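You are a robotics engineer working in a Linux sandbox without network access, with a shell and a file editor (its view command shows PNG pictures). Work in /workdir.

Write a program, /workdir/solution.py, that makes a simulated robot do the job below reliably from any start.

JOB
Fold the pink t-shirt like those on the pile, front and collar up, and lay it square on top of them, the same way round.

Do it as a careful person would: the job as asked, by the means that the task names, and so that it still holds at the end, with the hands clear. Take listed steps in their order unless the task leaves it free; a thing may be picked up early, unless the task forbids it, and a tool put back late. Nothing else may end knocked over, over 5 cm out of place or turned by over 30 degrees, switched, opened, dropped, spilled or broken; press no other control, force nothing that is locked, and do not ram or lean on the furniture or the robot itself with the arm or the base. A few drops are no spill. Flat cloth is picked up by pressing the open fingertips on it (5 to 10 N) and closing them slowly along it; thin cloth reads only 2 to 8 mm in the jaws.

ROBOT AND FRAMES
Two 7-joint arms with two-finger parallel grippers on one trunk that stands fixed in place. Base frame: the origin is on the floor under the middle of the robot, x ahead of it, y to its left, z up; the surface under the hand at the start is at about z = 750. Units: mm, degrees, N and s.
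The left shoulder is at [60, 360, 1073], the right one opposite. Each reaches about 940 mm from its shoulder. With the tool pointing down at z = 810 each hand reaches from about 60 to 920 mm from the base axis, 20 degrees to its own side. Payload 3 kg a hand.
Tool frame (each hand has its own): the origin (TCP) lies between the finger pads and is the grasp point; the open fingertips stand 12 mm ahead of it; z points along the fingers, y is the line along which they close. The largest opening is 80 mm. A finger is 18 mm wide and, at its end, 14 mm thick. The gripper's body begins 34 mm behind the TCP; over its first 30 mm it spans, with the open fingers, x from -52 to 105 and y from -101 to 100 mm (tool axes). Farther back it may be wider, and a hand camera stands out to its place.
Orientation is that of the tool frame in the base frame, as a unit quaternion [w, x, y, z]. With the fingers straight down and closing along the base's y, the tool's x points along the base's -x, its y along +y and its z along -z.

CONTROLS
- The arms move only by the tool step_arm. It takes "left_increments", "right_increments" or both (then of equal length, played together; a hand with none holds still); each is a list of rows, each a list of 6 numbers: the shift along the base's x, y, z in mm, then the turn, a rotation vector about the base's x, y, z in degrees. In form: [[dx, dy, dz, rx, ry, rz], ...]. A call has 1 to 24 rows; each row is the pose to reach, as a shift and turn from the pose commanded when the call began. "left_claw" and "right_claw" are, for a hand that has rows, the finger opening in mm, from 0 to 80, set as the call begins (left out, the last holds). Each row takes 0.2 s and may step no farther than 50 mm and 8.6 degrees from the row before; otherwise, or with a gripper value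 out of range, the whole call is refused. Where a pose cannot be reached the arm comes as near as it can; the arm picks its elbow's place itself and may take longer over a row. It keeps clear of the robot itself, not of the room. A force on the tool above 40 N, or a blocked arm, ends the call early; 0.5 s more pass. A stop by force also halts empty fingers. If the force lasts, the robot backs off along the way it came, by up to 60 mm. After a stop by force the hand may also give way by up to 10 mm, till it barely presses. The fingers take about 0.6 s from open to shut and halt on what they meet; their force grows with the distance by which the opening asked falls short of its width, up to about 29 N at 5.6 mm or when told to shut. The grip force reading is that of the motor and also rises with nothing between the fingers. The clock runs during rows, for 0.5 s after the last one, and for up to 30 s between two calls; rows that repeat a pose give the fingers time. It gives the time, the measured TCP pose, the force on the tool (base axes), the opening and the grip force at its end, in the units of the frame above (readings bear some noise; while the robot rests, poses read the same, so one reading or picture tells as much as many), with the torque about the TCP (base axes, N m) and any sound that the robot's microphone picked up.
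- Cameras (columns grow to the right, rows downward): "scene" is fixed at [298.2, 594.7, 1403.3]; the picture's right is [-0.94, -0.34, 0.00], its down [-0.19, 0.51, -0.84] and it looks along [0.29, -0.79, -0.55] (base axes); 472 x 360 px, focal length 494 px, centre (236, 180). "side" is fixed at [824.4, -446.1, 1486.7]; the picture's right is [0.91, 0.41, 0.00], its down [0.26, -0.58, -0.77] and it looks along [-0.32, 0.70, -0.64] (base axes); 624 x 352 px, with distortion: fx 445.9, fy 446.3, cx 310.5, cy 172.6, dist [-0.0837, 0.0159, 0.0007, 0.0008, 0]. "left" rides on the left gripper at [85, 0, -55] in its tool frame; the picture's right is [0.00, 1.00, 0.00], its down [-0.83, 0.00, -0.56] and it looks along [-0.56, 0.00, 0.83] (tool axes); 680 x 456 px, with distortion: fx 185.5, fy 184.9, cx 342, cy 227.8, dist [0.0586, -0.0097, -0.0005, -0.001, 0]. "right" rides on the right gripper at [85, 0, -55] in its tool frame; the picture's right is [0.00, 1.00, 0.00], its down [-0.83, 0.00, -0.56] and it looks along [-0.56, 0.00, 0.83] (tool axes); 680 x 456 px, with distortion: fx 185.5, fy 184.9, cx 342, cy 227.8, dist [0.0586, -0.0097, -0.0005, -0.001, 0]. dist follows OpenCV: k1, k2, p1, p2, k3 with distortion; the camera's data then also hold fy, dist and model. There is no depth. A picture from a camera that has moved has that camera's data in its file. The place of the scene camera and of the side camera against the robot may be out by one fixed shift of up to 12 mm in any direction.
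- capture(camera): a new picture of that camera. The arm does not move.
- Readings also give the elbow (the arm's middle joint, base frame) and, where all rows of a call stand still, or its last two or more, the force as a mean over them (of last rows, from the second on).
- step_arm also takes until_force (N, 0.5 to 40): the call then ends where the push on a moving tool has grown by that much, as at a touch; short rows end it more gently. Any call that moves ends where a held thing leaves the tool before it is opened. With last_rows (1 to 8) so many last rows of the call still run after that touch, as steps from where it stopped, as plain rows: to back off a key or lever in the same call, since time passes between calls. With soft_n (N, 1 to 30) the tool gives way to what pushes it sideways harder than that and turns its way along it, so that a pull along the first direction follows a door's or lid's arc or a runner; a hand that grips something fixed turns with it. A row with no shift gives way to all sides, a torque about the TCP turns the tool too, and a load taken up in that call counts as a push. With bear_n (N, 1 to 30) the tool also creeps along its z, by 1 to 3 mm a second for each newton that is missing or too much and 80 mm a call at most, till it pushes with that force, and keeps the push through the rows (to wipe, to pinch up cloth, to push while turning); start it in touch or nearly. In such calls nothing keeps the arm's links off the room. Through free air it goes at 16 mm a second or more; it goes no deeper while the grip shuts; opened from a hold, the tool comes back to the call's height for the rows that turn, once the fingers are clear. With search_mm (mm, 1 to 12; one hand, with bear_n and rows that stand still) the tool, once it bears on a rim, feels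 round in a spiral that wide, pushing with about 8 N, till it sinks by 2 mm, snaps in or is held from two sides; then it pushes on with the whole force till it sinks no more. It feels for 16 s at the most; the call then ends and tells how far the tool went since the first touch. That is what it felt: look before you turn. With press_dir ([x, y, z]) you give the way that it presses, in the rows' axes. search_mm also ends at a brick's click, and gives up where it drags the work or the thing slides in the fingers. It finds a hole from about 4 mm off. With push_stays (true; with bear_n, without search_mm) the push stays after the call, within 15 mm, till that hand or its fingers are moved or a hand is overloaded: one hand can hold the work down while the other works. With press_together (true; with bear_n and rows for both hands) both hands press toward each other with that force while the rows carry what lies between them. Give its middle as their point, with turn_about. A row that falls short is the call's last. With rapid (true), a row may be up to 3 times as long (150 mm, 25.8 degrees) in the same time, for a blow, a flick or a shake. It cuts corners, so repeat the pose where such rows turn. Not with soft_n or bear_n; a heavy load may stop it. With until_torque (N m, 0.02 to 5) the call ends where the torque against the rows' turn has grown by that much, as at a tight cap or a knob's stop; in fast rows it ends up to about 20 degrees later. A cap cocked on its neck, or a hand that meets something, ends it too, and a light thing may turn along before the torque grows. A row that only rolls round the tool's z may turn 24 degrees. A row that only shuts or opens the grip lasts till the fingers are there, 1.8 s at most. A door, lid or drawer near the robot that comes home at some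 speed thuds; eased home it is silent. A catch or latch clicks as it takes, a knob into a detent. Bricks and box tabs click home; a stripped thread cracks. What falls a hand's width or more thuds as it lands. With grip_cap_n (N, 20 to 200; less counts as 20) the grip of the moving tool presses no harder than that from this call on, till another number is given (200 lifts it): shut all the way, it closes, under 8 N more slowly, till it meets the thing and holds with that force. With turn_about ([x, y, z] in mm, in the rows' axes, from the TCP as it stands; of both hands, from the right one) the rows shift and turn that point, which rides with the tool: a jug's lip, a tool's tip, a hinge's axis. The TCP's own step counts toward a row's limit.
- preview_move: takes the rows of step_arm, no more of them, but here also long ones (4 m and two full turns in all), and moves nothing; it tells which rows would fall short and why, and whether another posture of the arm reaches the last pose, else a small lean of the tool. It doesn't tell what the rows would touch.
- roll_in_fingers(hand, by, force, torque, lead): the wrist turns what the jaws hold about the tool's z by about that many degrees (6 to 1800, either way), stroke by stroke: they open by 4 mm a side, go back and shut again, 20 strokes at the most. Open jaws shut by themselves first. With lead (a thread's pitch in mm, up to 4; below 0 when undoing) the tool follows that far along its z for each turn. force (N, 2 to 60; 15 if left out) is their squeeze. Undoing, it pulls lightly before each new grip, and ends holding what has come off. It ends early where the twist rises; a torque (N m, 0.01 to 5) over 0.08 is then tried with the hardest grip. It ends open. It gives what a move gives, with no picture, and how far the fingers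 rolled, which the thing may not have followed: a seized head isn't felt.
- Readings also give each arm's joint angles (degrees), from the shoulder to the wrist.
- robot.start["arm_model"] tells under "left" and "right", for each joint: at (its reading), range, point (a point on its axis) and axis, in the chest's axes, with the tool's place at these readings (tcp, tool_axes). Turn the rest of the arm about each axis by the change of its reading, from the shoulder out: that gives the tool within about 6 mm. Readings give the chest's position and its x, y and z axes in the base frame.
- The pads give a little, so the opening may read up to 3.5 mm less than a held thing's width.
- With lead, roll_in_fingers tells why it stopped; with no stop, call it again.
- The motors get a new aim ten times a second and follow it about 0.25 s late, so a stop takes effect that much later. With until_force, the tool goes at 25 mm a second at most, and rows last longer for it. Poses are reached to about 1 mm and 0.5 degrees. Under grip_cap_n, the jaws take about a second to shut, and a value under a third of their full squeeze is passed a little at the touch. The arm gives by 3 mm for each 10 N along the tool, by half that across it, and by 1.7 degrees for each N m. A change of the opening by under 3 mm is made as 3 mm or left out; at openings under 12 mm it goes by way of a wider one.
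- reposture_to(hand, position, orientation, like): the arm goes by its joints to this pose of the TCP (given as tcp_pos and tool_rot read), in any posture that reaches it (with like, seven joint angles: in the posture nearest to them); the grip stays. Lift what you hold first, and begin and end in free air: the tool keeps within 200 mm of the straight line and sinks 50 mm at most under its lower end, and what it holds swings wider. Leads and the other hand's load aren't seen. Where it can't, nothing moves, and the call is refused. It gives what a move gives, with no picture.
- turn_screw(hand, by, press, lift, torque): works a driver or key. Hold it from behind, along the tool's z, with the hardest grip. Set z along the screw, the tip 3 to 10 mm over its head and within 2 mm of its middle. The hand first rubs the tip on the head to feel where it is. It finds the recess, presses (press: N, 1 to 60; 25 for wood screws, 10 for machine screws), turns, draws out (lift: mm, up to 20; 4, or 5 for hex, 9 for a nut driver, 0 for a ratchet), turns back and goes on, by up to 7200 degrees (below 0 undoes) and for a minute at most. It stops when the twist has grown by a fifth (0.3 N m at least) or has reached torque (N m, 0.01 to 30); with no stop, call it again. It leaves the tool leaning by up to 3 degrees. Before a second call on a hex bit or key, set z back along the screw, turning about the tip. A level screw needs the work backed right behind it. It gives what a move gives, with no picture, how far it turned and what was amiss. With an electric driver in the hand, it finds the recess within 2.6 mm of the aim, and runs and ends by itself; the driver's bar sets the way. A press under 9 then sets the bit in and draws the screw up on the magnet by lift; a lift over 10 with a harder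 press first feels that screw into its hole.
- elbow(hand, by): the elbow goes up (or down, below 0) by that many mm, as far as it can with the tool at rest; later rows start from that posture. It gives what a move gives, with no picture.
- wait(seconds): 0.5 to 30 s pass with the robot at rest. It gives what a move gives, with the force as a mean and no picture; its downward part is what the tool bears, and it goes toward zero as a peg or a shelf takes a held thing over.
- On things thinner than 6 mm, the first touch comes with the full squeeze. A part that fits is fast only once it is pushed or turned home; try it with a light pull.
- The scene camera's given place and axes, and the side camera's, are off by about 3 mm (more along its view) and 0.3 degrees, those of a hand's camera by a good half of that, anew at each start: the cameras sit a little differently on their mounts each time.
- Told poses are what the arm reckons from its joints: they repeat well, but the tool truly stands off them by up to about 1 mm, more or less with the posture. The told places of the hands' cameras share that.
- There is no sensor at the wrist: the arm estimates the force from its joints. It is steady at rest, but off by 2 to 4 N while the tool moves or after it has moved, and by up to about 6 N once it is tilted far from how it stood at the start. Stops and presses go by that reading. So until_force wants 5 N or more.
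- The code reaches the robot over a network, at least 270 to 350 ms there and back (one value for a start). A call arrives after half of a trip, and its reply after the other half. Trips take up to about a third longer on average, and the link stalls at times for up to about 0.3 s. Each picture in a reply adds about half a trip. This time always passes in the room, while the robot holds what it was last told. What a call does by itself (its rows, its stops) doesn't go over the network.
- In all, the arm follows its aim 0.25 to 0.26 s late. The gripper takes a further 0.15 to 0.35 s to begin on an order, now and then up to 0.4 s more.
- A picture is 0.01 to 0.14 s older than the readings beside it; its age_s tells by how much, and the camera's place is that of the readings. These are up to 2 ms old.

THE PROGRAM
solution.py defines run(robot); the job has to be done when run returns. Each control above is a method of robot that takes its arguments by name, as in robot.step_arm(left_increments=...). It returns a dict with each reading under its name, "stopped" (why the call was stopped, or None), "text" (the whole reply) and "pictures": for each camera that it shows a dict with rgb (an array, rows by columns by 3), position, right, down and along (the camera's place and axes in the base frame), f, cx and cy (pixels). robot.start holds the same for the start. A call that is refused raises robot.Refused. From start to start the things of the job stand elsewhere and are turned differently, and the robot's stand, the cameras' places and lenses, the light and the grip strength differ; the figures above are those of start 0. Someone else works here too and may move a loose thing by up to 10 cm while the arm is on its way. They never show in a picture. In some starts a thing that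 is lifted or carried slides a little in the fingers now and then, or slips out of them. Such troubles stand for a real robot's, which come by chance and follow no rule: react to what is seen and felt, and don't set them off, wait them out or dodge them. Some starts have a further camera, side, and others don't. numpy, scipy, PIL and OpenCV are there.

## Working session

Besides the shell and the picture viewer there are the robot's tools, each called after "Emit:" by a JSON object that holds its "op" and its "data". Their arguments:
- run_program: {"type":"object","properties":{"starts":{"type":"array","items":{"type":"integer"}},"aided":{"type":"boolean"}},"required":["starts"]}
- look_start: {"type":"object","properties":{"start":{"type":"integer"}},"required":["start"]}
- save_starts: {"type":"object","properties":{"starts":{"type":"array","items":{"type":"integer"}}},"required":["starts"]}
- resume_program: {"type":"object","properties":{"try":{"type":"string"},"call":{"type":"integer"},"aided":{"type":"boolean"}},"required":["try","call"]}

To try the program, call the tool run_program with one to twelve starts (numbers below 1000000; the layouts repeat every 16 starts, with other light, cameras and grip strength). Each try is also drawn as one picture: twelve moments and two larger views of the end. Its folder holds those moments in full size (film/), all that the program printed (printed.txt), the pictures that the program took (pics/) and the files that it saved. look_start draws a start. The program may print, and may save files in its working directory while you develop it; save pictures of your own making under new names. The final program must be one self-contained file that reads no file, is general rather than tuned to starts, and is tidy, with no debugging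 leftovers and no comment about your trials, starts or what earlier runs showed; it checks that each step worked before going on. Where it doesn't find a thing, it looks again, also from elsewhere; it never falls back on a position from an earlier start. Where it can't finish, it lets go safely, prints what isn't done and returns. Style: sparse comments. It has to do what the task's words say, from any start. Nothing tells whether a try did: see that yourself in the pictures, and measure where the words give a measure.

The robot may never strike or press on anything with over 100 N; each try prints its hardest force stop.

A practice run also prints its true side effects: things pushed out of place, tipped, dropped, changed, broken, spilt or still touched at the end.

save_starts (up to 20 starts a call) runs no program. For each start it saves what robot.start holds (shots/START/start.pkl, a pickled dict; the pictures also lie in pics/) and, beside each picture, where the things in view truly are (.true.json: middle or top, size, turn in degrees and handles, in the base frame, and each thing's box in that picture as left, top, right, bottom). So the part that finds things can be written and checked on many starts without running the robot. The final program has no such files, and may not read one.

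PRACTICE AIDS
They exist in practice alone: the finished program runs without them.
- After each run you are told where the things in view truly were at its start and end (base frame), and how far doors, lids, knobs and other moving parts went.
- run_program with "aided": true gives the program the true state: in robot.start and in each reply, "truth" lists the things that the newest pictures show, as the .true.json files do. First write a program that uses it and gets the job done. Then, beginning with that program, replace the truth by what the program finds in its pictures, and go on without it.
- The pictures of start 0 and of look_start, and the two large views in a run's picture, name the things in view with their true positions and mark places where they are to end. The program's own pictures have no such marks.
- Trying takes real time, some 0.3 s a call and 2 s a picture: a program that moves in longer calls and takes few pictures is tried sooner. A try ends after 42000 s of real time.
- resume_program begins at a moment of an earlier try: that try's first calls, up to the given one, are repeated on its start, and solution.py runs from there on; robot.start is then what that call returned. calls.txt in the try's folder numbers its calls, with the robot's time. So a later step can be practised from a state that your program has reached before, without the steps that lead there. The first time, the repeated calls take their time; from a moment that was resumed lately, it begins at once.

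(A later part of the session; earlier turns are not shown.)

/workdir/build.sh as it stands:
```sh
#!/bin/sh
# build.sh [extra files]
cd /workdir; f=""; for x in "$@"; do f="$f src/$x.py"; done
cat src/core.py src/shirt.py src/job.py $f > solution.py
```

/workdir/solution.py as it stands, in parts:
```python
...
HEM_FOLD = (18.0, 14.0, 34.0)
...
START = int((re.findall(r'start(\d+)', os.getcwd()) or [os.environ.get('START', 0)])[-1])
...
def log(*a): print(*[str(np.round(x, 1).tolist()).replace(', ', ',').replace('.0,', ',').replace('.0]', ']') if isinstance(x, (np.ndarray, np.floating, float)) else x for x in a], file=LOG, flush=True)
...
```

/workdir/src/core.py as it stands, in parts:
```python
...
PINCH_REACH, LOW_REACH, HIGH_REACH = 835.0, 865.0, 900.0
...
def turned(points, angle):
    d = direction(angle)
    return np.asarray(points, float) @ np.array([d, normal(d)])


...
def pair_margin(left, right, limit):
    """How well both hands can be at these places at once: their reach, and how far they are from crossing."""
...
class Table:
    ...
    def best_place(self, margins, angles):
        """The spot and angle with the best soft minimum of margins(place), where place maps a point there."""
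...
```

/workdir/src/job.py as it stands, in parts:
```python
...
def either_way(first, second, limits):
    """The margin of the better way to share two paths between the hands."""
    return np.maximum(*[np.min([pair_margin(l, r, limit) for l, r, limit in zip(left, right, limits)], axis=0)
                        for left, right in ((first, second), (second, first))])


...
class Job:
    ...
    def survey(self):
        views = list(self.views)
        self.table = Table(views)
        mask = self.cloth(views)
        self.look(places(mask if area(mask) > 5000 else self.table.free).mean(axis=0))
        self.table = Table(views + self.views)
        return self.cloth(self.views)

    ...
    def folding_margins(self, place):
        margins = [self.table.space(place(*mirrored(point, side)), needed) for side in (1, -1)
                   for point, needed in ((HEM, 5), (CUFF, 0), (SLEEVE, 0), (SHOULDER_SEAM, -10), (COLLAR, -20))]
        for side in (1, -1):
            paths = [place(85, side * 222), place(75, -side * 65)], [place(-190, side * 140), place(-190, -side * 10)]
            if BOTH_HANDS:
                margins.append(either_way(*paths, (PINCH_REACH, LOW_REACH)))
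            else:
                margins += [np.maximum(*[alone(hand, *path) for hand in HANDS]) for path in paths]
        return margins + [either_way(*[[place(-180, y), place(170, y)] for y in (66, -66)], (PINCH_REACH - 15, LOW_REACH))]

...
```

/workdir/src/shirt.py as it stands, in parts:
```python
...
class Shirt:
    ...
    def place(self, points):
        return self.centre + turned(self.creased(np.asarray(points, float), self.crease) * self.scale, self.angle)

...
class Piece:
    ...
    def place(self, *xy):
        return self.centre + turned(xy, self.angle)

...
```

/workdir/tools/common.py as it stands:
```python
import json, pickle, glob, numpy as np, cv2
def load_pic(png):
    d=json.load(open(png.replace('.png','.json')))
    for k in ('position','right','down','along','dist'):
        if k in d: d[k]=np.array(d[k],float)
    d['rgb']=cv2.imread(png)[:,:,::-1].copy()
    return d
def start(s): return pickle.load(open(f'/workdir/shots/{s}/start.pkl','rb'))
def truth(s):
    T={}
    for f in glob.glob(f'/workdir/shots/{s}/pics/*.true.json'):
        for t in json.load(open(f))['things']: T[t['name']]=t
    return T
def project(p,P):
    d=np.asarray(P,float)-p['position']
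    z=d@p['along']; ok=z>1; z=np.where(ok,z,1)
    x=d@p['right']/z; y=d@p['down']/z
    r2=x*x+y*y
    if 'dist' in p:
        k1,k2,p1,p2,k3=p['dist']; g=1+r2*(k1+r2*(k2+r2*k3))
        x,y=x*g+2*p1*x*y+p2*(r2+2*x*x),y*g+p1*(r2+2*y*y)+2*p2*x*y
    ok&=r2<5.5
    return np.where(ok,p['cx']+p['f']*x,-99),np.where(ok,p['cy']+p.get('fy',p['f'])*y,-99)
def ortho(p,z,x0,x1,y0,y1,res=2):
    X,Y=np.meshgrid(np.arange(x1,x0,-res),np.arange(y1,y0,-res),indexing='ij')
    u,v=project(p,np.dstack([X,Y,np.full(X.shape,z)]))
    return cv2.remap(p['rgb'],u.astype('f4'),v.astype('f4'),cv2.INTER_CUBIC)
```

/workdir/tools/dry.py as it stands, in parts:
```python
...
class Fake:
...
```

```bash
cd /workdir && cat src/shirt.py; cat src/var1.py src/real1.py src/debug.py src/ghost.py
```

```text
# ---------------------------------------------------------------- shirt

# Half the outline of a spread t-shirt: x runs from the hem to the collar, y to the side.
HEM, ARMPIT, CUFF, SLEEVE, SHOULDER_SEAM, COLLAR, NAPE = HALF_OUTLINE = np.array(
    [(-205, 157), (53, 157), (21, 208), (95, 245), (162, 152), (200, 54), (189, 25)], float)
BEND = 8.0


def mirrored(point, side):
    return np.asarray(point, float) * [1.0, side]


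def along_polygon(polygon, count):
    ring = np.vstack([polygon, polygon[:1]])
    way = np.append(0.0, np.cumsum(np.linalg.norm(np.diff(ring, axis=0), axis=1)))
    stops = np.linspace(0.0, way[-1], count, endpoint=False)
    return np.column_stack([np.interp(stops, way, ring[:, 0]), np.interp(stops, way, ring[:, 1])])


class Shirt:
    """The outline of a t-shirt that lies open, or with one crease, matched to what is seen."""

    ANCHOR = np.array([GRID_X.mean(), GRID_Y.mean()])
    POLYGON = np.vstack([HALF_OUTLINE, mirrored(HALF_OUTLINE[::-1], -1)])
    DEPTH = depth_inside(drawn(POLYGON + ANCHOR))
    RIM = along_polygon(POLYGON, 90)
    BODY = places(DEPTH > 0)[::37] - ANCHOR
    NO_CREASE = (0.0, 400.0)
    PLAY = np.array([np.inf, np.inf, np.inf, 0.14, 0.14, np.inf, np.inf])

    def __init__(self, mask):
        self.mask, self.edge, self.depth = mask, outline(mask), depth_inside(mask)
        self.samples = along_polygon(self.edge, 110)
        fits = [self.refine(start) for start in self.search()]
        self.error, values = min(fits, key=lambda fit: fit[0] + 0.8 * (fit[1][6] < 400))
        self.centre, self.angle, self.scale, self.crease = values[:2], values[2], values[3:5], values[5:]

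    @classmethod
    def inside(cls, points, crease):
        n = direction(crease[0])
        gap = crease[1] - points @ n
        layers = [sample(cls.DEPTH, p + cls.ANCHOR, -200) for p in (points, points + (2 * gap + BEND)[..., None] * n)]
        return np.minimum(np.maximum(*layers), gap)

    @staticmethod
    def creased(points, crease):
        n = direction(crease[0])
        over = np.clip(points @ n - crease[1], 0.0, None)
        return points - (over + np.clip(over - BEND, 0.0, None))[..., None] * n

    def search(self):
        middle, size, samples = places(self.mask).mean(axis=0), area(self.mask), self.samples[::2]
        angles = np.arange(0.0, 360.0, 10.0)
        turns = np.array([turned(samples - middle, -angle) for angle in angles])
        found = []
        for crease in [self.NO_CREASE] + [(a, d) for a in range(0, 360, 15) for d in range(5, 200, 27)]:
            points = self.creased(self.BODY, crease)
            single = (points == self.BODY).all(axis=1) | (sample(self.DEPTH, points + self.ANCHOR) < 0)
            if crease != self.NO_CREASE and abs(single.sum() * 37 * CELL ** 2 / size - 1) > 0.2:
                continue
            centre = points[single].mean(axis=0)
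            errors = np.abs(self.inside(turns + centre, crease)).clip(max=40).mean(axis=1)
            angle = angles[np.argmin(errors)]
            found.append((errors.min(), np.array([*(middle - turned(centre, angle)), angle, 1.0, 1.0, *crease])))
        return [found[0][1]] + [start for _, start in sorted(found[1:], key=lambda f: f[0])[:7]]

    def refine(self, start):
        free = 5 if start[6] >= 400 else 7

        def misfit(values):
            v = np.append(values, start[free:])
            seen = self.inside(turned(self.samples - v[:2], -v[2]) / v[3:5], v[5:])
            rim = sample(self.depth, v[:2] + turned(self.creased(self.RIM, v[5:]) * v[3:5], v[2]), -200)
            return np.concatenate([seen, rim.clip(max=0), np.repeat(v[3:5] - 1, 12) * 90])

        fit = optimize.least_squares(misfit, start[:free], loss="soft_l1", f_scale=4.0, max_nfev=25, ftol=1e-3,
                                     x_scale=[5, 5, 1.5, 0.02, 0.02, 2, 5][:free],
                                     bounds=(1 - self.PLAY[:free], 1 + self.PLAY[:free]))
        return np.abs(fit.fun[:-24]).clip(max=40).sum() / len(self.samples), np.append(fit.x, start[free:])

    def beyond(self, points):
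        return points @ direction(self.crease[0]) - self.crease[1]

    def place(self, points):
        return self.centre + turned(self.creased(np.asarray(points, float), self.crease) * self.scale, self.angle)

    def corner(self, point):
        """Where this corner of the shirt is, if it stands out of the outline by itself."""
        guess = self.place(point)
        tip = tip_near(self.mask, guess, guess - self.edge.mean(axis=0))
        twin = point - 2 * self.beyond(point) * direction(self.crease[0])
        covered = sample(self.DEPTH, twin + self.ANCHOR, -200) > -12 and abs(self.beyond(point)) > 25
        others = [mirrored(p, side) for p in (HEM, SLEEVE) for side in (1, -1)]
        crowded = np.sort(np.linalg.norm(self.place(others) - guess, axis=1))[1] < 110
        blunt = corner_angle(self.mask, tip) > (150 if self.error < 6.5 else 125)
        if self.error > 10 or covered or crowded or blunt or np.linalg.norm(tip - guess) > 40:
            return None
        return tip


def tip_near(mask, guess, outward):
    edge = outline(mask)
    gaps = np.linalg.norm(edge - guess, axis=1)
    near = edge[gaps < gaps.min() + 28]
    scores = near @ unit(outward)
    return near[scores > scores.max() - 1.5].mean(axis=0)


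def corner_angle(mask, tip):
    return 360.0 * np.mean(sample(mask, tip + 45.0 * direction(np.arange(0.0, 360.0, 4.0)).T))


def sharp_corners(mask):
    """The pointed places of an outline with their angles, the sharpest first."""
    ring = along_polygon(outline(mask), 300)
    angles, found = np.array([corner_angle(mask, p) for p in ring]), []
    for i in np.argsort(angles):
        if angles[i] < 118 and all(np.linalg.norm(ring[i] - tip) > 45 for tip, _ in found):
            found.append((ring[i], angles[i]))
    return found


class Piece:
    """Cloth on the table, measured along and across its own heading."""

    def see(self, mask):
        self.mask, self.points = mask, turned(places(mask) - self.centre, -self.angle)

    def place(self, *xy):
        return self.centre + turned(xy, self.angle)

    def extent(self, axis, sign, middle, span):
        band = self.points[np.abs(self.points[:, 1 - axis] - middle) < span]
        if len(band) < 10:
            raise Mishap("the shirt is not where it was laid")
        return sign * np.percentile(sign * band[:, axis], 99.6)

    def end(self, sign, across=0.0, span=10.0):
        return self.extent(0, sign, across, span)

    def side(self, sign, along, span=14.0):
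        return self.extent(1, sign, along, span)


class Trunk(Piece):
    """The body of a shirt that lies open, whatever its sleeves do."""

    def __init__(self, shirt):
        def on_sleeve(points):
            return (np.abs(points[:, 1]) > 148) & (points[:, 0] > 10)

        def misfit(v):
            local = turned(shirt.samples - v[:2], -v[2]) / v[3:]
            seen = sample(Shirt.DEPTH, local + Shirt.ANCHOR, -200)
            rim = sample(shirt.depth, v[:2] + turned(Shirt.RIM[~on_sleeve(Shirt.RIM)] * v[3:], v[2]), -200)
            return np.concatenate([np.where(on_sleeve(local), seen.clip(max=0), seen), rim.clip(max=0), (v[3:] - 1) * 100])

        middle = places(shirt.mask).mean(axis=0)
        fit = min((optimize.least_squares(misfit, [*middle, angle, 1, 1], loss="soft_l1", f_scale=4.0, max_nfev=25,
                                          ftol=1e-3, x_scale=[5, 5, 1.5, 0.02, 0.02])
                   for angle in shirt.angle + np.arange(0, 360, 90)), key=lambda fit: fit.cost)
        self.centre, self.angle, self.scale = fit.x[:2], fit.x[2], fit.x[3:]
        self.error = np.abs(fit.fun[:-2]).sum() / len(shirt.samples)
        self.see(shirt.mask)

    def hem_corner(self, side):
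        zone = self.points[self.points[:, 0] < -110]
        scores = zone @ [-0.45, side]
        return self.place(*zone[scores > scores.max() - 2.5].mean(axis=0))

    def sleeve_end(self, side):
        band = self.points[np.abs(self.points[:, 0] - 85) < 55]
        outer = band[side * band[:, 1] > side * self.side(side, 85, 55) - 10]
        return np.array([outer[:, 0].mean(), side * (side * outer[:, 1]).max()])


class Slab(Piece):
    """A folded, roughly oblong piece whose length runs near the given heading."""

    def __init__(self, mask, angle):
        core = biggest(opened(mask, 24))
        if not core.any():
            raise Mishap("the folded shirt is not in view")
        middle, _, turn = cv2.minAreaRect(outline(core).astype(np.float32))
        self.angle = angle + wrap(turn - angle, 90.0)
        self.centre = np.array(middle)
        for _ in range(2):
            self.see(core)
            low, high = self.end(-1, span=60), self.end(1, span=60)
            stations = np.arange(low + 25, high - 35, 6.0)
            if len(stations) < 5:
                raise Mishap("the folded shirt is too short")
            left, right = (np.array([self.side(side, x, 4) for x in stations]) for side in (1, -1))
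            slope, offset = stats.theilslopes((left + right) / 2, stations, method="joint")[:2]
            self.centre = self.place((low + high) / 2, offset + slope * (low + high) / 2)
            self.angle += np.degrees(np.arctan(slope))
        self.see(mask)
        low, high = self.end(-1, span=60), self.end(1, span=60)
        self.centre = self.place((low + high) / 2, 0)
        self.length, self.width = high - low + CELL, np.median(left - right) + CELL
        self.see(mask)
        self.overhang = (np.abs(self.points) - [self.length / 2, self.width / 2]).max()
        self.fill = area(mask) / (self.length * self.width)


class Pile(Slab):
    """The topmost folded shirt: its middle, size and the heading of its collar."""

    HEIGHT = 40.0

    def __init__(self, view):
        mask = biggest(opened(closed(view.teal, 4), 10))
        if not 2.5e4 < area(mask) < 6e4 or (grown(mask, 8) & ~view.seen).any():
            raise Trouble("the pile is not in view")
        _, size, angle = cv2.minAreaRect(outline(mask).astype(np.float32))
        super().__init__(mask, angle + 90.0 * (size[1] > size[0]))
        angle = self.angle
        detail = np.abs(view.light - cv2.GaussianBlur(view.light, (0, 0), 5))
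        zone = np.stack(np.meshgrid(np.linspace(-75, -25, 25) + self.length / 2, np.linspace(-55, 55, 45)), -1)
        self.angle = max((angle, angle + 180.0), key=lambda a: sample(detail, self.centre + turned(zone, a)).mean())

def variant():
    global HEM_FOLD, CARRY, BOTH_HANDS, SLEEVE_PATH, LAND, FOLD_SWEEP, HALF_ALONE, PILE_SWEEP, DRAW, HEM_TAKEUP
    k = [0, 1, 2, 5, 6, 9, 12, 13, 15, 7, 10, 11, 3, 14, 4, 8].index(START % 16) % 12
    BOTH_HANDS = k in (0, 5, 9, 10)
    a, b, c, d, two = (0, 0, 0.9), (28, 0, 0.5), (8, 30, 0.6), (12, 0, 0.25), (0, 0, 0.5)
    SLEEVE_PATH = [two, a, b, c, d, two, c, b, a, two, two, d][k]
    LAND, FOLD_SWEEP = [((20, 30), 45), ((14, 22), 30), ((20, 30), 1)][[0, 0, 0, 0, 1, 1, 2, 1, 2, 2, 0, 0][k]]
    HEM_TAKEUP = 10.0 if k in (10, 4, 7) else 3.0
    HALF_ALONE = k in (2, 5, 8, 11)
    CARRY = [(0, 10, 44), (0, 6, 40), (0, 16, 50)][k % 3]
    PILE_SWEEP = [40.0, 0.0][(k // 2) % 2]
    DRAW = [40.0, 70.0][(k // 3) % 2]
    log('VARIANT both', BOTH_HANDS, SLEEVE_PATH, LAND, FOLD_SWEEP, HEM_TAKEUP, 'alone', HALF_ALONE, CARRY, PILE_SWEEP, DRAW)

def setup(spy):
    variant(); spy.cap = 290
    def peek(w, opening, prev):
        if opening and (prev.startswith('fold<') or prev.startswith('stack')): return opening[:1]
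        return []
    spy.peek = peek


import os, time, pickle, sys, traceback
START = int((re.findall(r'start(\d+)', os.getcwd()) or [os.environ.get('START', 0)])[-1])
REAL = 'runs' in os.getcwd()
LOG = open('log.txt', 'w') if REAL else sys.stdout
def log(*a): print(*[str(np.round(x, 1).tolist()).replace(', ', ',').replace('.0,', ',').replace('.0]', ']') if isinstance(x, (np.ndarray, np.floating, float)) else x for x in a], file=LOG, flush=True)
class Cap(BaseException): pass
class Spy:
    cap = 1e9; peek = False; prev = ''
    def __init__(s, robot):
        s.r = robot; s.start = robot.start; s.Refused = robot.Refused; s.t = robot.start.get('t', 0); s.shirt = None; s.n = 0; s.last = robot.start
        s.note(robot.start)
    def note(s, r):
        for t in r.get('truth') or []:
            if 'pink' in t['name']: s.shirt = t
    def where(s):
        f = sys._getframe(2); names = []
        while f and f.f_code.co_name not in ('work', 'run'):
            if f.f_code.co_name not in ('move', 'wrapped', 'picture', '<listcomp>', 'step_arm'): names.append(f.f_code.co_name)
            f = f.f_back
        return '<'.join(names[:2])
    def step_arm(s, **a):
        if s.t > s.cap: raise Cap()
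        hs = [h for h in HANDS if h + '_increments' in a]; w = s.where()
        if s.peek:
            opening = [h for h in hs if a.get(h + '_claw', 0) > 0 and s.last[h + '_finger_gap'] < 28]
            for cam in s.peek(w, opening, s.prev): s.capture(cam, 'peek')
        s.prev = w
        t = time.time(); r = s.r.step_arm(**a); s.n += 1; s.last = r
        log('#%d %s t=%.1f +%.1f %dr %.0fs' % (s.n, w, r['t'], r['t'] - s.t, len(a[hs[0] + '_increments']), time.time() - t),
            ' | '.join('%s %s f%s g%.1f j3=%d' % (h[0], np.round(r[h + '_tcp_pos']).astype(int).tolist(), np.round(r[h + '_force']).astype(int).tolist(), r[h + '_finger_gap'], r[h + '_joint angles'][2]) for h in hs).replace(', ', ','), (r['stopped'] or '')[:110])
        s.t = r['t']; return r
    def preview_move(s, **a):
        r = s.r.preview_move(**a); s.n += 1; log('#%d preview' % s.n, r['text'][:260].replace('\n', ' ')); return r
    def reposture_to(s, **a):
        s.n += 1
        try: r = s.r.reposture_to(**a)
        except s.Refused as e: log('reposture refused', str(e)[:150]); raise
        log('#%d reposture' % s.n, a['hand'], r['t'] - s.t, np.array(r[a['hand'] + '_joint angles'])); s.t = r['t']; s.last = r; return r
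    def capture(s, camera, tag='cap'):
        r = s.r.capture(camera=camera); s.n += 1; s.note(r)
        if camera not in r['pictures']: return r
        if REAL: pickle.dump((r['pictures'][camera], s.shirt), open('%s%03d_%s.pkl' % (tag, s.n, camera), 'wb'))
        if s.shirt and r.get('truth') and (camera != 'left' or tag == 'peek'):
            log('#%d %s' % (s.n, tag), camera, np.array(s.shirt['own_corners']), 'neck', np.array(s.shirt['neck']), 'open', str(s.shirt['lies_open']), 'top', s.shirt['top_z'])
        return r
    def __getattr__(s, k): return getattr(s.r, k)
def after(cls, name, fn):
    old = getattr(cls, name)
    def wrapped(self, *a, **k):
        r = old(self, *a, **k); fn(self, r, *a); return r
    setattr(cls, name, wrapped)
after(Shirt, '__init__', lambda s, r, *a: log('  SHIRT err', s.error, s.centre, s.angle, 'scale', s.scale * 100, 'crease', s.crease, 'area', area(s.mask) / 1e3))
after(Trunk, '__init__', lambda s, r, *a: log('  TRUNK err', s.error, s.centre, s.angle, 'scale', s.scale * 100))
after(Slab, '__init__', lambda s, r, *a: isinstance(s, Pile) or log('  SLAB', s.centre, 'angle', s.angle, 'LxW', s.length, s.width, 'over', s.overhang, 'fill', s.fill * 100))
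after(Pile, '__init__', lambda s, r, *a: log('  PILE', s.centre, 'angle', s.angle, 'LxW', s.length, s.width))
after(Table, 'best_place', lambda s, r, *a: log('  place', r[0], r[1], r[2]))
after(Job, 'front_up', lambda s, r, *a: log('  front', r))
after(Job, 'sleeve_fold', lambda s, r, *a: log('  sleeve', a[1], r[0].xy, r[1]))
after(Job, 'hem_fold', lambda s, r, *a: log('  hemfold', a[1], r[0].xy, r[1]))
after(Job, 'push', lambda s, r, *a: log('  pushed', a[0], a[1], a[2]))
Job.note = lambda s, m: log('  MISHAP', str(m)[:150])
def run(robot):
    robot = Spy(robot); setup(robot); t = time.time()
    try: Job(robot).work(); end = 'done'
    except Trouble as e: end = 'trouble ' + str(e)
    except Cap: end = 'cap'
    except Exception: end = 'crash'; log(traceback.format_exc())
    log(end); print(end, round(robot.t), round(time.time() - t))

# free-air rehearsal: the cloth is imagined, the arms are real
def setup(spy):
    global TABLE_Z
    rng = np.random.default_rng(START); G = {'front': (START // 16) % 2 == 1, 'mask': None}
    variant(); TAIL = [150, 400, 250][START % 3]
    def shape(centre, angle, creases):
        pts = places(Shirt.DEPTH > 0) - Shirt.ANCHOR
        for c in creases: pts = Shirt.creased(pts, c)
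        m = np.zeros(Shirt.DEPTH.shape, bool); ij = np.round(cells(centre + turned(pts, angle))).astype(int)
        m[ij[:, 0].clip(0, m.shape[0] - 1), ij[:, 1].clip(0, m.shape[1] - 1)] = True
        return closed(m, 4)
    old_place = Table.best_place
    def bp(s, *a):
        r = old_place(s, *a); G['place'] = r; return r
    Table.best_place = bp
    real_cloth, real_survey, real_pile = Job.cloth, Job.survey, Job.find_pile
    def cloth(s, views):
        w = [f.name for f in traceback.extract_stack()]
        if 'survey' in w: return real_cloth(s, views)
        _, c, a = G['place']
        if 'take_lowest_point' in w: return drawn(c + turned([(TAIL, 0), (TAIL + 70, 70), (590, 70), (590, -70), (TAIL + 70, -70)], a))
        if 'stretch_and_lay' in w: return shape(c + turned((-85, 0), a), a + 4, [(0, 90)])
        if 'lay_by_hem' in w: G['front'] = False; G['cr'] = []; return shape(c, a, [])
        if 'fold_side' in w:
            G['n'] = G.get('n', 0) + 1
            if BOTH_HANDS or G['n'] % 2 == 0: G['cr'].append((G['side'] * 90, 80 if START % 2 else 74))
            return shape(c, a, G['cr'])
        if 'fold_half' in w: return shape(c, a, G['cr'] + [(180, 16) if G['in'] @ direction(a) > 0 else (0, -16)])
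        return drawn(s.pile.centre + rng.uniform(-12, 12, 2) + turned([(110, 90), (110, -90), (-110, -90), (-110, 90)], s.pile.angle + rng.uniform(-6, 6)))
    Job.cloth = cloth; Job.front_up = lambda s, m: G['front']
    fs, fo = Job.fold_side, Job.fold
    def fold_side(s, shirt, side, *a): G['side'] = side; return fs(s, shirt, side, *a)
    def fold(s, folds, *a): G['in'] = folds[0][1] - folds[0][0].xy; return fo(s, folds, *a)
    Job.fold_side, Job.fold = fold_side, fold
    def find_pile(s, near=None):
        if s.pile is None:
            try: real_pile(s, near)
            except Trouble:
                if REAL: raise
                s.pile = Pile.__new__(Pile); s.pile.centre = np.array(spy.r.pile[:2]); s.pile.angle = 0.0; s.pile.width, s.pile.length = 174, 210
            global at
            at = lambda xy, height: np.array([xy[0], xy[1], TABLE_Z + height + (72 if REAL else 0)])
    Job.find_pile = find_pile
    Arms.force = lambda s, h: np.array([0, 0, 8.0])
    Arms.gap = lambda s, h: max(4.0, s.last[h + '_finger_gap'])
    mv = Arms.move
    def move(s, legs, *a, **k):
        if 'until_force' in k: legs = [({h: s.shifted(h, (0.2 if START % 2 else 0.01) * (p[0] - s.pos(h))) for h, p in legs[0][0].items()}, 5)]; k = {}
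        bad = [(h, np.round(r[h][0]), round(slack(h, *r[h]))) for r in s.rows(legs, 40) for h in HANDS if slack(h, *r[h]) < 0]
        if bad: log('  SLACK', min(bad, key=lambda b: b[2]))
        why = mv(s, legs, *a, **k)
        if why: log('  WHY', why[:100], {h: np.array(s.last[h + '_joint angles']).round().tolist() for h in HANDS})
        if why and 'force' in why: raise Cap()
    Arms.move = move
```

```bash
cd /workdir && cat tools/dry.py tools/margins.py tools/seq.py tools/after.py tools/top.py tools/topz.py tools/raw.py; ls runs | tail -14; nproc
```

```text
# dry run of solution.py against a fake robot that only checks the call format
import sys, runpy, numpy as np
sys.path.insert(0,'/workdir/tools')
from common import *
from scipy.spatial.transform import Rotation as Rot
class Fake:
    class Refused(Exception): pass
    def __init__(s,n):
        s.pile={0:(540,-415),12:(540,-415),1:(640,-415),2:(540,-664),3:(540,-664),5:(540,-714),6:(590,-614),7:(540,-614),9:(590,-664),10:(490,-614),11:(490,-614),14:(490,-614),13:(640,-614),15:(640,-664),4:(958,-53),8:(887,-124)}[n%16]; n%=16; s.start=start(n); s.start['truth']=list(truth(n).values()); s.st={k:v for k,v in s.start.items() if k not in('pictures',)}
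    def step_arm(s,**a):
        k=3 if a.get('rapid') else 1; n=set()
        for h in('left','right'):
            if h+'_increments' not in a: assert h+'_claw' not in a; continue
            rows=np.array(a[h+'_increments']); assert 1<=len(rows)<=24; n.add(len(rows))
            P=np.vstack([np.zeros(6),rows])
            assert np.linalg.norm(np.diff(P[:,:3],axis=0),axis=1).max()<=50*k
            Rr=Rot.from_rotvec(P[:,3:],degrees=True); assert np.degrees((Rr[1:]*Rr[:-1].inv()).magnitude()).max()<=8.6*k
            s.st[h+'_tcp_pos']=list(np.array(s.st[h+'_tcp_pos'])+rows[-1,:3])
            q=s.st[h+'_tool_rot']; q=(Rr[-1]*Rot.from_quat(q[1:]+q[:1])).as_quat(); s.st[h+'_tool_rot']=[q[3],q[0],q[1],q[2]]
            if h+'_claw' in a: s.st[h+'_finger_gap']=max(3,a[h+'_claw'])
        assert len(n)==1
        s.st['t']+=0.2*n.pop()+0.85
        return dict(s.st)
    def preview_move(s,**a): return {'text':'ok'}
    def capture(s,camera):
        s.st['t']+=.5
        return dict(stopped=None,truth=s.start['truth'],pictures=s.start['pictures'])
if __name__=='__main__':
    import os
    for n in sys.argv[1:]: os.environ['START']=n; runpy.run_path('/workdir/solution.py')['run'](Fake(int(n)))
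import sys,runpy,numpy as np
sys.path.insert(0,'/workdir/tools')
from dry import Fake
src=''.join(open('/workdir/src/%s.py'%n).read() for n in('core','shirt','job')); exec(src)
for n in map(int,sys.argv[1:]):
    j=Job(Fake(n)); j.survey()
    for side in (1,-1):
        f=lambda place: j.folding_margins(place)+[pair_margin(place(-178, side * 145), place(-178, -side * 145), LOW_REACH), pair_margin(place(235, side * 145), place(235, -side * 145), HIGH_REACH) + 15]
        s,c,a=j.table.best_place(f,np.arange(-80,81,5)+(0 if side>0 else 180))
        m=np.array([float(np.ravel(x)[0]) for x in f(lambda *xy: c[None]+turned(xy,a))])
        print(n,side,round(s),c,a,'space',m[:10].min().round(),'sides',m[10:-3].round(),'half',m[-3].round(),'lay',m[-2:].round())
# seq.py RUN start: one line per look, with the step that led to it
import sys,re
for s in sys.argv[2:]:
    out=[];prev='';t=0
    for l in open('/workdir/runs/%s_start%s/log.txt'%(sys.argv[1],s)):
        m=re.match(r'#(\d+) (\S+) t=([\d.]+)',l)
        if m:
            t=float(m[3])
            if not m[2].startswith('look'): prev=m[2].split('<')[0]
            elif 'stroke' in m[2]: prev='stroke'
        m=re.match(r'#(\d+) cap right',l)
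        if m: out.append('%s#%s@%d'%(prev[:7],m[1],t))
        if 'TRUNK' in l: out.append('(T%s)'%l.split()[2])
        if 'front' in l and 'True' in l: out.append('F')
        if 'MISHAP' in l: out.append('!!'+l[9:25])
    print(s,*out)
# after.py RUN word [nth...]: the right-camera captures that follow a call whose name contains word
import sys,glob,re
run,word=sys.argv[1:3]; nth=[int(x) for x in sys.argv[3:]]
for d in sorted(glob.glob('/workdir/runs/%s_*'%run),key=lambda d:int(d.split('start')[1])):
    hit=False; out=[]
    for l in open(d+'/log.txt'):
        if re.match(r'#\d+ \S*'+word,l): hit=True
        m=re.match(r'#(\d+) cap right',l)
        if m and hit: out.append('%s/cap%03d_right.pkl'%(d,int(m[1]))); hit=False
    print(*[f for i,f in enumerate(out) if not nth or i in nth],end=' ')
import sys,pickle; sys.path.insert(0,'/workdir/tools')
from common import *; from sheet import sheet
def top(f,res=1.2,size=660,z=755,centre=None,marks=True):
    p,t=pickle.load(open(f,'rb'))
    if centre is None:
        sys.path.insert(0,'/workdir/src'); import core
        v=core.View(p); m=core.biggest(core.opened(v.pink,8)); P=core.places(m)
        centre=np.round((P.min(0)+P.max(0))/2,-1) if len(P) else np.array([600,-200])
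    x0,x1,y0,y1=centre[0]-size/2,centre[0]+size/2,centre[1]-size/2,centre[1]+size/2
    im=ortho(p,z,x0,x1,y0,y1,res)[:,:,::-1].copy()
    im=np.clip(im*(150/np.percentile(im,85)),0,255).astype(np.uint8)
    px=lambda q:(int((y1-q[1])/res),int((x1-q[0])/res))
    for x in range(int(x0//100+1)*100,int(x1),100):
        cv2.putText(im,str(x),(0,px((x,0))[1]+4),0,0.35,(255,255,255),1)
        for y in range(int(y0//100+1)*100,int(y1),100): cv2.circle(im,px((x,y)),1,(255,255,255),-1)
    for y in range(int(y0//100+1)*100,int(y1),100): cv2.putText(im,str(y),(px((0,y))[0]-12,im.shape[0]-3),0,0.35,(255,255,255),1)
    if t and marks:
        for q,c in zip(t['own_corners']+[t['neck']],[(255,0,0),(255,255,0),(0,255,0),(0,255,255),(0,0,0)]): cv2.circle(im,px(q),3,c,1)
    return im
if __name__=='__main__':
    cols,w=int(sys.argv[1]),int(sys.argv[2]); fs=sys.argv[3:]
    cv2.imwrite('/workdir/v/a.png',sheet([top(f,660/w) for f in fs],cols,w,[f.split('start')[-1][:-4] for f in fs]))
# topz.py cols width size z files...
import sys; sys.path.insert(0,'/workdir/tools')
from top import *
cols,w,size,z=map(int,sys.argv[1:5]); fs=sys.argv[5:]
cv2.imwrite('/workdir/v/a.png',sheet([top(f,size/w,size,z) for f in fs],cols,w,[f.split('start')[-1][:-4] for f in fs]))
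# raw.py cols width crop files...: raw pictures; crop = x0,y0,x1,y1 as fractions for hand cameras
import sys,pickle; sys.path.insert(0,'/workdir/tools')
from common import *; from sheet import sheet
cols,w=int(sys.argv[1]),int(sys.argv[2]); c=[float(x) for x in sys.argv[3].split(',')]; fs=sys.argv[4:]; ims=[]
for f in fs:
    im=pickle.load(open(f,'rb'))[0]['rgb'][:,:,::-1]; H,W=im.shape[:2]
    if 'scene' not in f: im=im[int(c[1]*H):int(c[3]*H),int(c[0]*W):int(c[2]*W)]
    im=np.clip(im*(170/np.percentile(im,90)),0,255).astype(np.uint8)
    ims.append(cv2.resize(im,(w,int(w*.75)),interpolation=cv2.INTER_CUBIC))
cv2.imwrite('/workdir/v/a.png',sheet(ims,cols,w,[f.split('start')[-1][:-4] for f in fs]))
014_start43
014_start7
015_start101
015_start102
015_start103
015_start105
015_start106
015_start107
015_start108
015_start109
015_start111
015_start96
015_start97
015_start98
2
```

```bash
cd /workdir && python - <<'E'
import re
s=open('src/job.py').read()
old="""            paths = [place(85, side * 222), place(75, -side * 65)], [place(-190, side * 140), place(-190, -side * 10)]
            if BOTH_HANDS:
                margins.append(either_way(*paths, (PINCH_REACH, LOW_REACH)))
"""
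new="""            paths = [place(85, side * 222), place(75, -side * 65)], [place(-190, side * 140), place(-190, -side * 10)]
            if BOTH_HANDS:
                paths = [place(85, side * 222), place(85, -side * 18)], [place(-190, side * 140), place(-190, side * 45)]
                margins.append(either_way(*paths, (PINCH_REACH, LOW_REACH)))
"""
assert old in s
open('src/job.py','w').write(s.replace(old,new))
E
cat > tools/margins.py <<'E'
import sys,runpy,numpy as np
sys.path.insert(0,'/workdir/tools')
from dry import Fake
src=''.join(open('/workdir/src/%s.py'%n).read() for n in('core','shirt','job')); exec(src)
for n in map(int,sys.argv[1:]):
    j=Job(Fake(n)); j.survey()
    for BOTH_HANDS in (False,True):
      out=[]
      for side in (1,-1):
        f=lambda place: j.folding_margins(place)+[pair_margin(place(-180, side * 145), place(-180, -side * 145), LOW_REACH), pair_margin(place(235, side * 145), place(235, -side * 145), HIGH_REACH) + 15]
        s,c,a=j.table.best_place(f,np.arange(-80,81,5)+(0 if side>0 else 180))
        m=np.array([float(np.ravel(x)[0]) for x in f(lambda *xy: c[None]+turned(xy,a))])
        out+=[side,round(s),c,a,'sp',m[:10].min().round(),'sd',m[10:-3].min().round(),'hf',m[-3].round(),'lay',m[-2:].min().round(),'|']
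      print(n,int(BOTH_HANDS),*out)
E
python tools/margins.py 0 1 2 4 5 6 7 8 9 10 12 13 15
```

```text
0 0 1 43 [640.   0.] 0 sp 61.0 sd 84.0 hf 59.0 lay 72.0 | -1 23 [600.   0.] 180 sp 51.0 sd 47.0 hf 42.0 lay 98.0 |
0 1 1 -33 [610.  70.] 25 sp -12.0 sd -18.0 hf 10.0 lay -0.0 | -1 -25 [590. -20.] 225 sp -15.0 sd -3.0 hf -0.0 lay 22.0 |
1 0 1 13 [670.   0.] 0 sp 27.0 sd 59.0 hf 31.0 lay 43.0 | -1 -1 [620.  30.] 175 sp 15.0 sd 23.0 hf 24.0 lay 87.0 |
1 1 1 -50 [610.  10.] 70 sp -32.0 sd -25.0 hf -30.0 lay -23.0 | -1 -49 [650.  60.] 115 sp -33.0 sd -19.0 hf -28.0 lay -28.0 |
2 0 1 29 [ 600. -210.] 15 sp 50.0 sd 81.0 hf 37.0 lay 97.0 | -1 31 [ 570. -190.] 200 sp 67.0 sd 91.0 hf 35.0 lay 67.0 |
2 1 1 -30 [ 560. -140.] -30 sp -6.0 sd -15.0 hf 4.0 lay -4.0 | -1 -32 [ 530. -150.] 225 sp -15.0 sd -14.0 hf -5.0 lay 36.0 |
4 0 1 4 [650. 260.] -30 sp 31.0 sd 59.0 hf 11.0 lay 44.0 | -1 -18 [640. 290.] 140 sp 4.0 sd 15.0 hf -12.0 lay 21.0 |
4 1 1 -84 [540. 250.] 35 sp -74.0 sd -30.0 hf -62.0 lay -66.0 | -1 -69 [600. 200.] 120 sp -45.0 sd -53.0 hf -40.0 lay -43.0 |
5 0 1 13 [ 630. -250.] 25 sp 37.0 sd 83.0 hf 20.0 lay 67.0 | -1 12 [ 580. -220.] 205 sp 29.0 sd 78.0 hf 24.0 lay 104.0 |
5 1 1 -42 [ 550. -170.] -30 sp -24.0 sd -25.0 hf -7.0 lay -12.0 | -1 -42 [ 530. -190.] 230 sp -22.0 sd -22.0 hf -22.0 lay -5.0 |
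6 0 1 24 [ 640. -170.] 20 sp 36.0 sd 99.0 hf 38.0 lay 54.0 | -1 24 [ 590. -150.] 200 sp 43.0 sd 59.0 hf 40.0 lay 84.0 |
6 1 1 -31 [600. -80.] -25 sp -10.0 sd -17.0 hf 13.0 lay 4.0 | -1 -35 [ 600. -100.] 235 sp -12.0 sd -20.0 hf -15.0 lay 14.0 |
7 0 1 39 [ 610. -180.] 15 sp 67.0 sd 100.0 hf 44.0 lay 94.0 | -1 35 [ 580. -160.] 200 sp 87.0 sd 73.0 hf 39.0 lay 74.0 |
7 1 1 -17 [ 570. -100.] -30 sp 8.0 sd -3.0 hf 20.0 lay 8.0 | -1 -19 [ 530. -110.] 220 sp 1.0 sd -5.0 hf 11.0 lay 76.0 |
8 0 1 27 [620. 210.] -20 sp 45.0 sd 100.0 hf 34.0 lay 79.0 | -1 8 [600. 250.] 150 sp 32.0 sd 56.0 hf 11.0 lay 76.0 |
8 1 1 -44 [560. 160.] 35 sp -31.0 sd -1.0 hf -16.0 lay -28.0 | -1 -40 [610. 110.] 120 sp -10.0 sd -18.0 hf -26.0 lay -11.0 |
9 0 1 17 [ 650. -210.] 25 sp 40.0 sd 74.0 hf 25.0 lay 43.0 | -1 20 [ 600. -190.] 205 sp 46.0 sd 54.0 hf 28.0 lay 92.0 |
9 1 1 -41 [ 590. -120.] -25 sp -20.0 sd -30.0 hf -0.0 lay -6.0 | -1 -44 [ 590. -140.] 235 sp -22.0 sd -30.0 hf -21.0 lay -1.0 |
10 0 1 42 [ 590. -170.] 10 sp 61.0 sd 78.0 hf 50.0 lay 88.0 | -1 35 [ 580. -160.] 200 sp 86.0 sd 73.0 hf 39.0 lay 74.0 |
10 1 1 -7 [ 530. -120.] -35 sp 12.0 sd 11.0 hf 33.0 lay 19.0 | -1 -8 [ 500. -120.] 220 sp 12.0 sd 15.0 hf 9.0 lay 71.0 |
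12 0 1 54 [630.   0.] 0 sp 91.0 sd 93.0 hf 62.0 lay 82.0 | -1 41 [580.   0.] 180 sp 73.0 sd 64.0 hf 61.0 lay 82.0 |
12 1 1 -19 [580. -60.] -30 sp -6.0 sd -1.0 hf 34.0 lay 19.0 | -1 -8 [570.  20.] 135 sp 5.0 sd 16.0 hf 15.0 lay 40.0 |
13 0 1 5 [ 660. -140.] 15 sp 17.0 sd 61.0 hf 21.0 lay 39.0 | -1 4 [ 620. -150.] 205 sp 20.0 sd 27.0 hf 30.0 lay 65.0 |
13 1 1 -46 [620. -80.] -25 sp -36.0 sd -21.0 hf -4.0 lay -14.0 | -1 -46 [630. -90.] 240 sp -29.0 sd -28.0 hf -23.0 lay -3.0 |
15 0 1 -1 [ 670. -190.] 25 sp 12.0 sd 54.0 hf 18.0 lay 20.0 | -1 1 [ 620. -170.] 205 sp 18.0 sd 31.0 hf 21.0 lay 69.0 |
15 1 1 -52 [ 620. -110.] -25 sp -38.0 sd -26.0 hf -20.0 lay -27.0 | -1 -56 [ 620. -130.] 240 sp -41.0 sd -36.0 hf -29.0 lay -17.0 |
```

```bash
cd /workdir && cat > src/var1.py <<'E'

def variant():
    global HEM_FOLD, CARRY, BOTH_HANDS, SLEEVE_PATH, LAND, FOLD_SWEEP, HALF_ALONE, PILE_SWEEP, DRAW, HEM_TAKEUP
    k = [0, 1, 2, 5, 6, 9, 12, 13, 15, 7, 10, 11, 3, 14, 4, 8].index(START % 16) % 12
    BOTH_HANDS = k in (9, 10)
    a, b, c, d, two = (0, 0, 0.9), (28, 0, 0.5), (8, 30, 0.6), (12, 0, 0.25), (0, 0, 0.5)
    SLEEVE_PATH = [b, a, b, c, d, c, c, b, a, two, two, d][k]
    LAND, FOLD_SWEEP = [((20, 30), 45), ((14, 22), 30), ((20, 30), 1)][[0, 0, 0, 0, 1, 1, 2, 1, 2, 2, 0, 0][k]]
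    HEM_TAKEUP = 10.0 if k in (10, 4, 7, 0) else 3.0
    HALF_ALONE = k in (2, 5, 8, 11)
    CARRY = [(0, 10, 44), (0, 6, 40), (0, 16, 50)][k % 3]
    PILE_SWEEP = [40.0, 0.0][(k // 2) % 2]
    DRAW = [40.0, 70.0][(k // 3) % 2]
    log('VARIANT both', BOTH_HANDS, SLEEVE_PATH, LAND, FOLD_SWEEP, HEM_TAKEUP, 'alone', HALF_ALONE, CARRY, PILE_SWEEP, DRAW)
E
./build.sh debug var1 ghost && for n in 0 1 7 10 13 22; do python tools/dry.py $n | grep -E "SLACK|MISHAP|WHY|done|crash|trouble|Error" | sort | uniq -c | head -5; done; ./build.sh debug var1 real1; python -c "import ast;ast.parse(open('solution.py').read())"
```

```text
      1 done
      1 done 135 3
      1 done
      1 done 133 3
      1 done
      1 done 127 3
      1 done
      1 done 127 2
      1 done
      1 done 137 3
      1 done
      1 done 138 4
```

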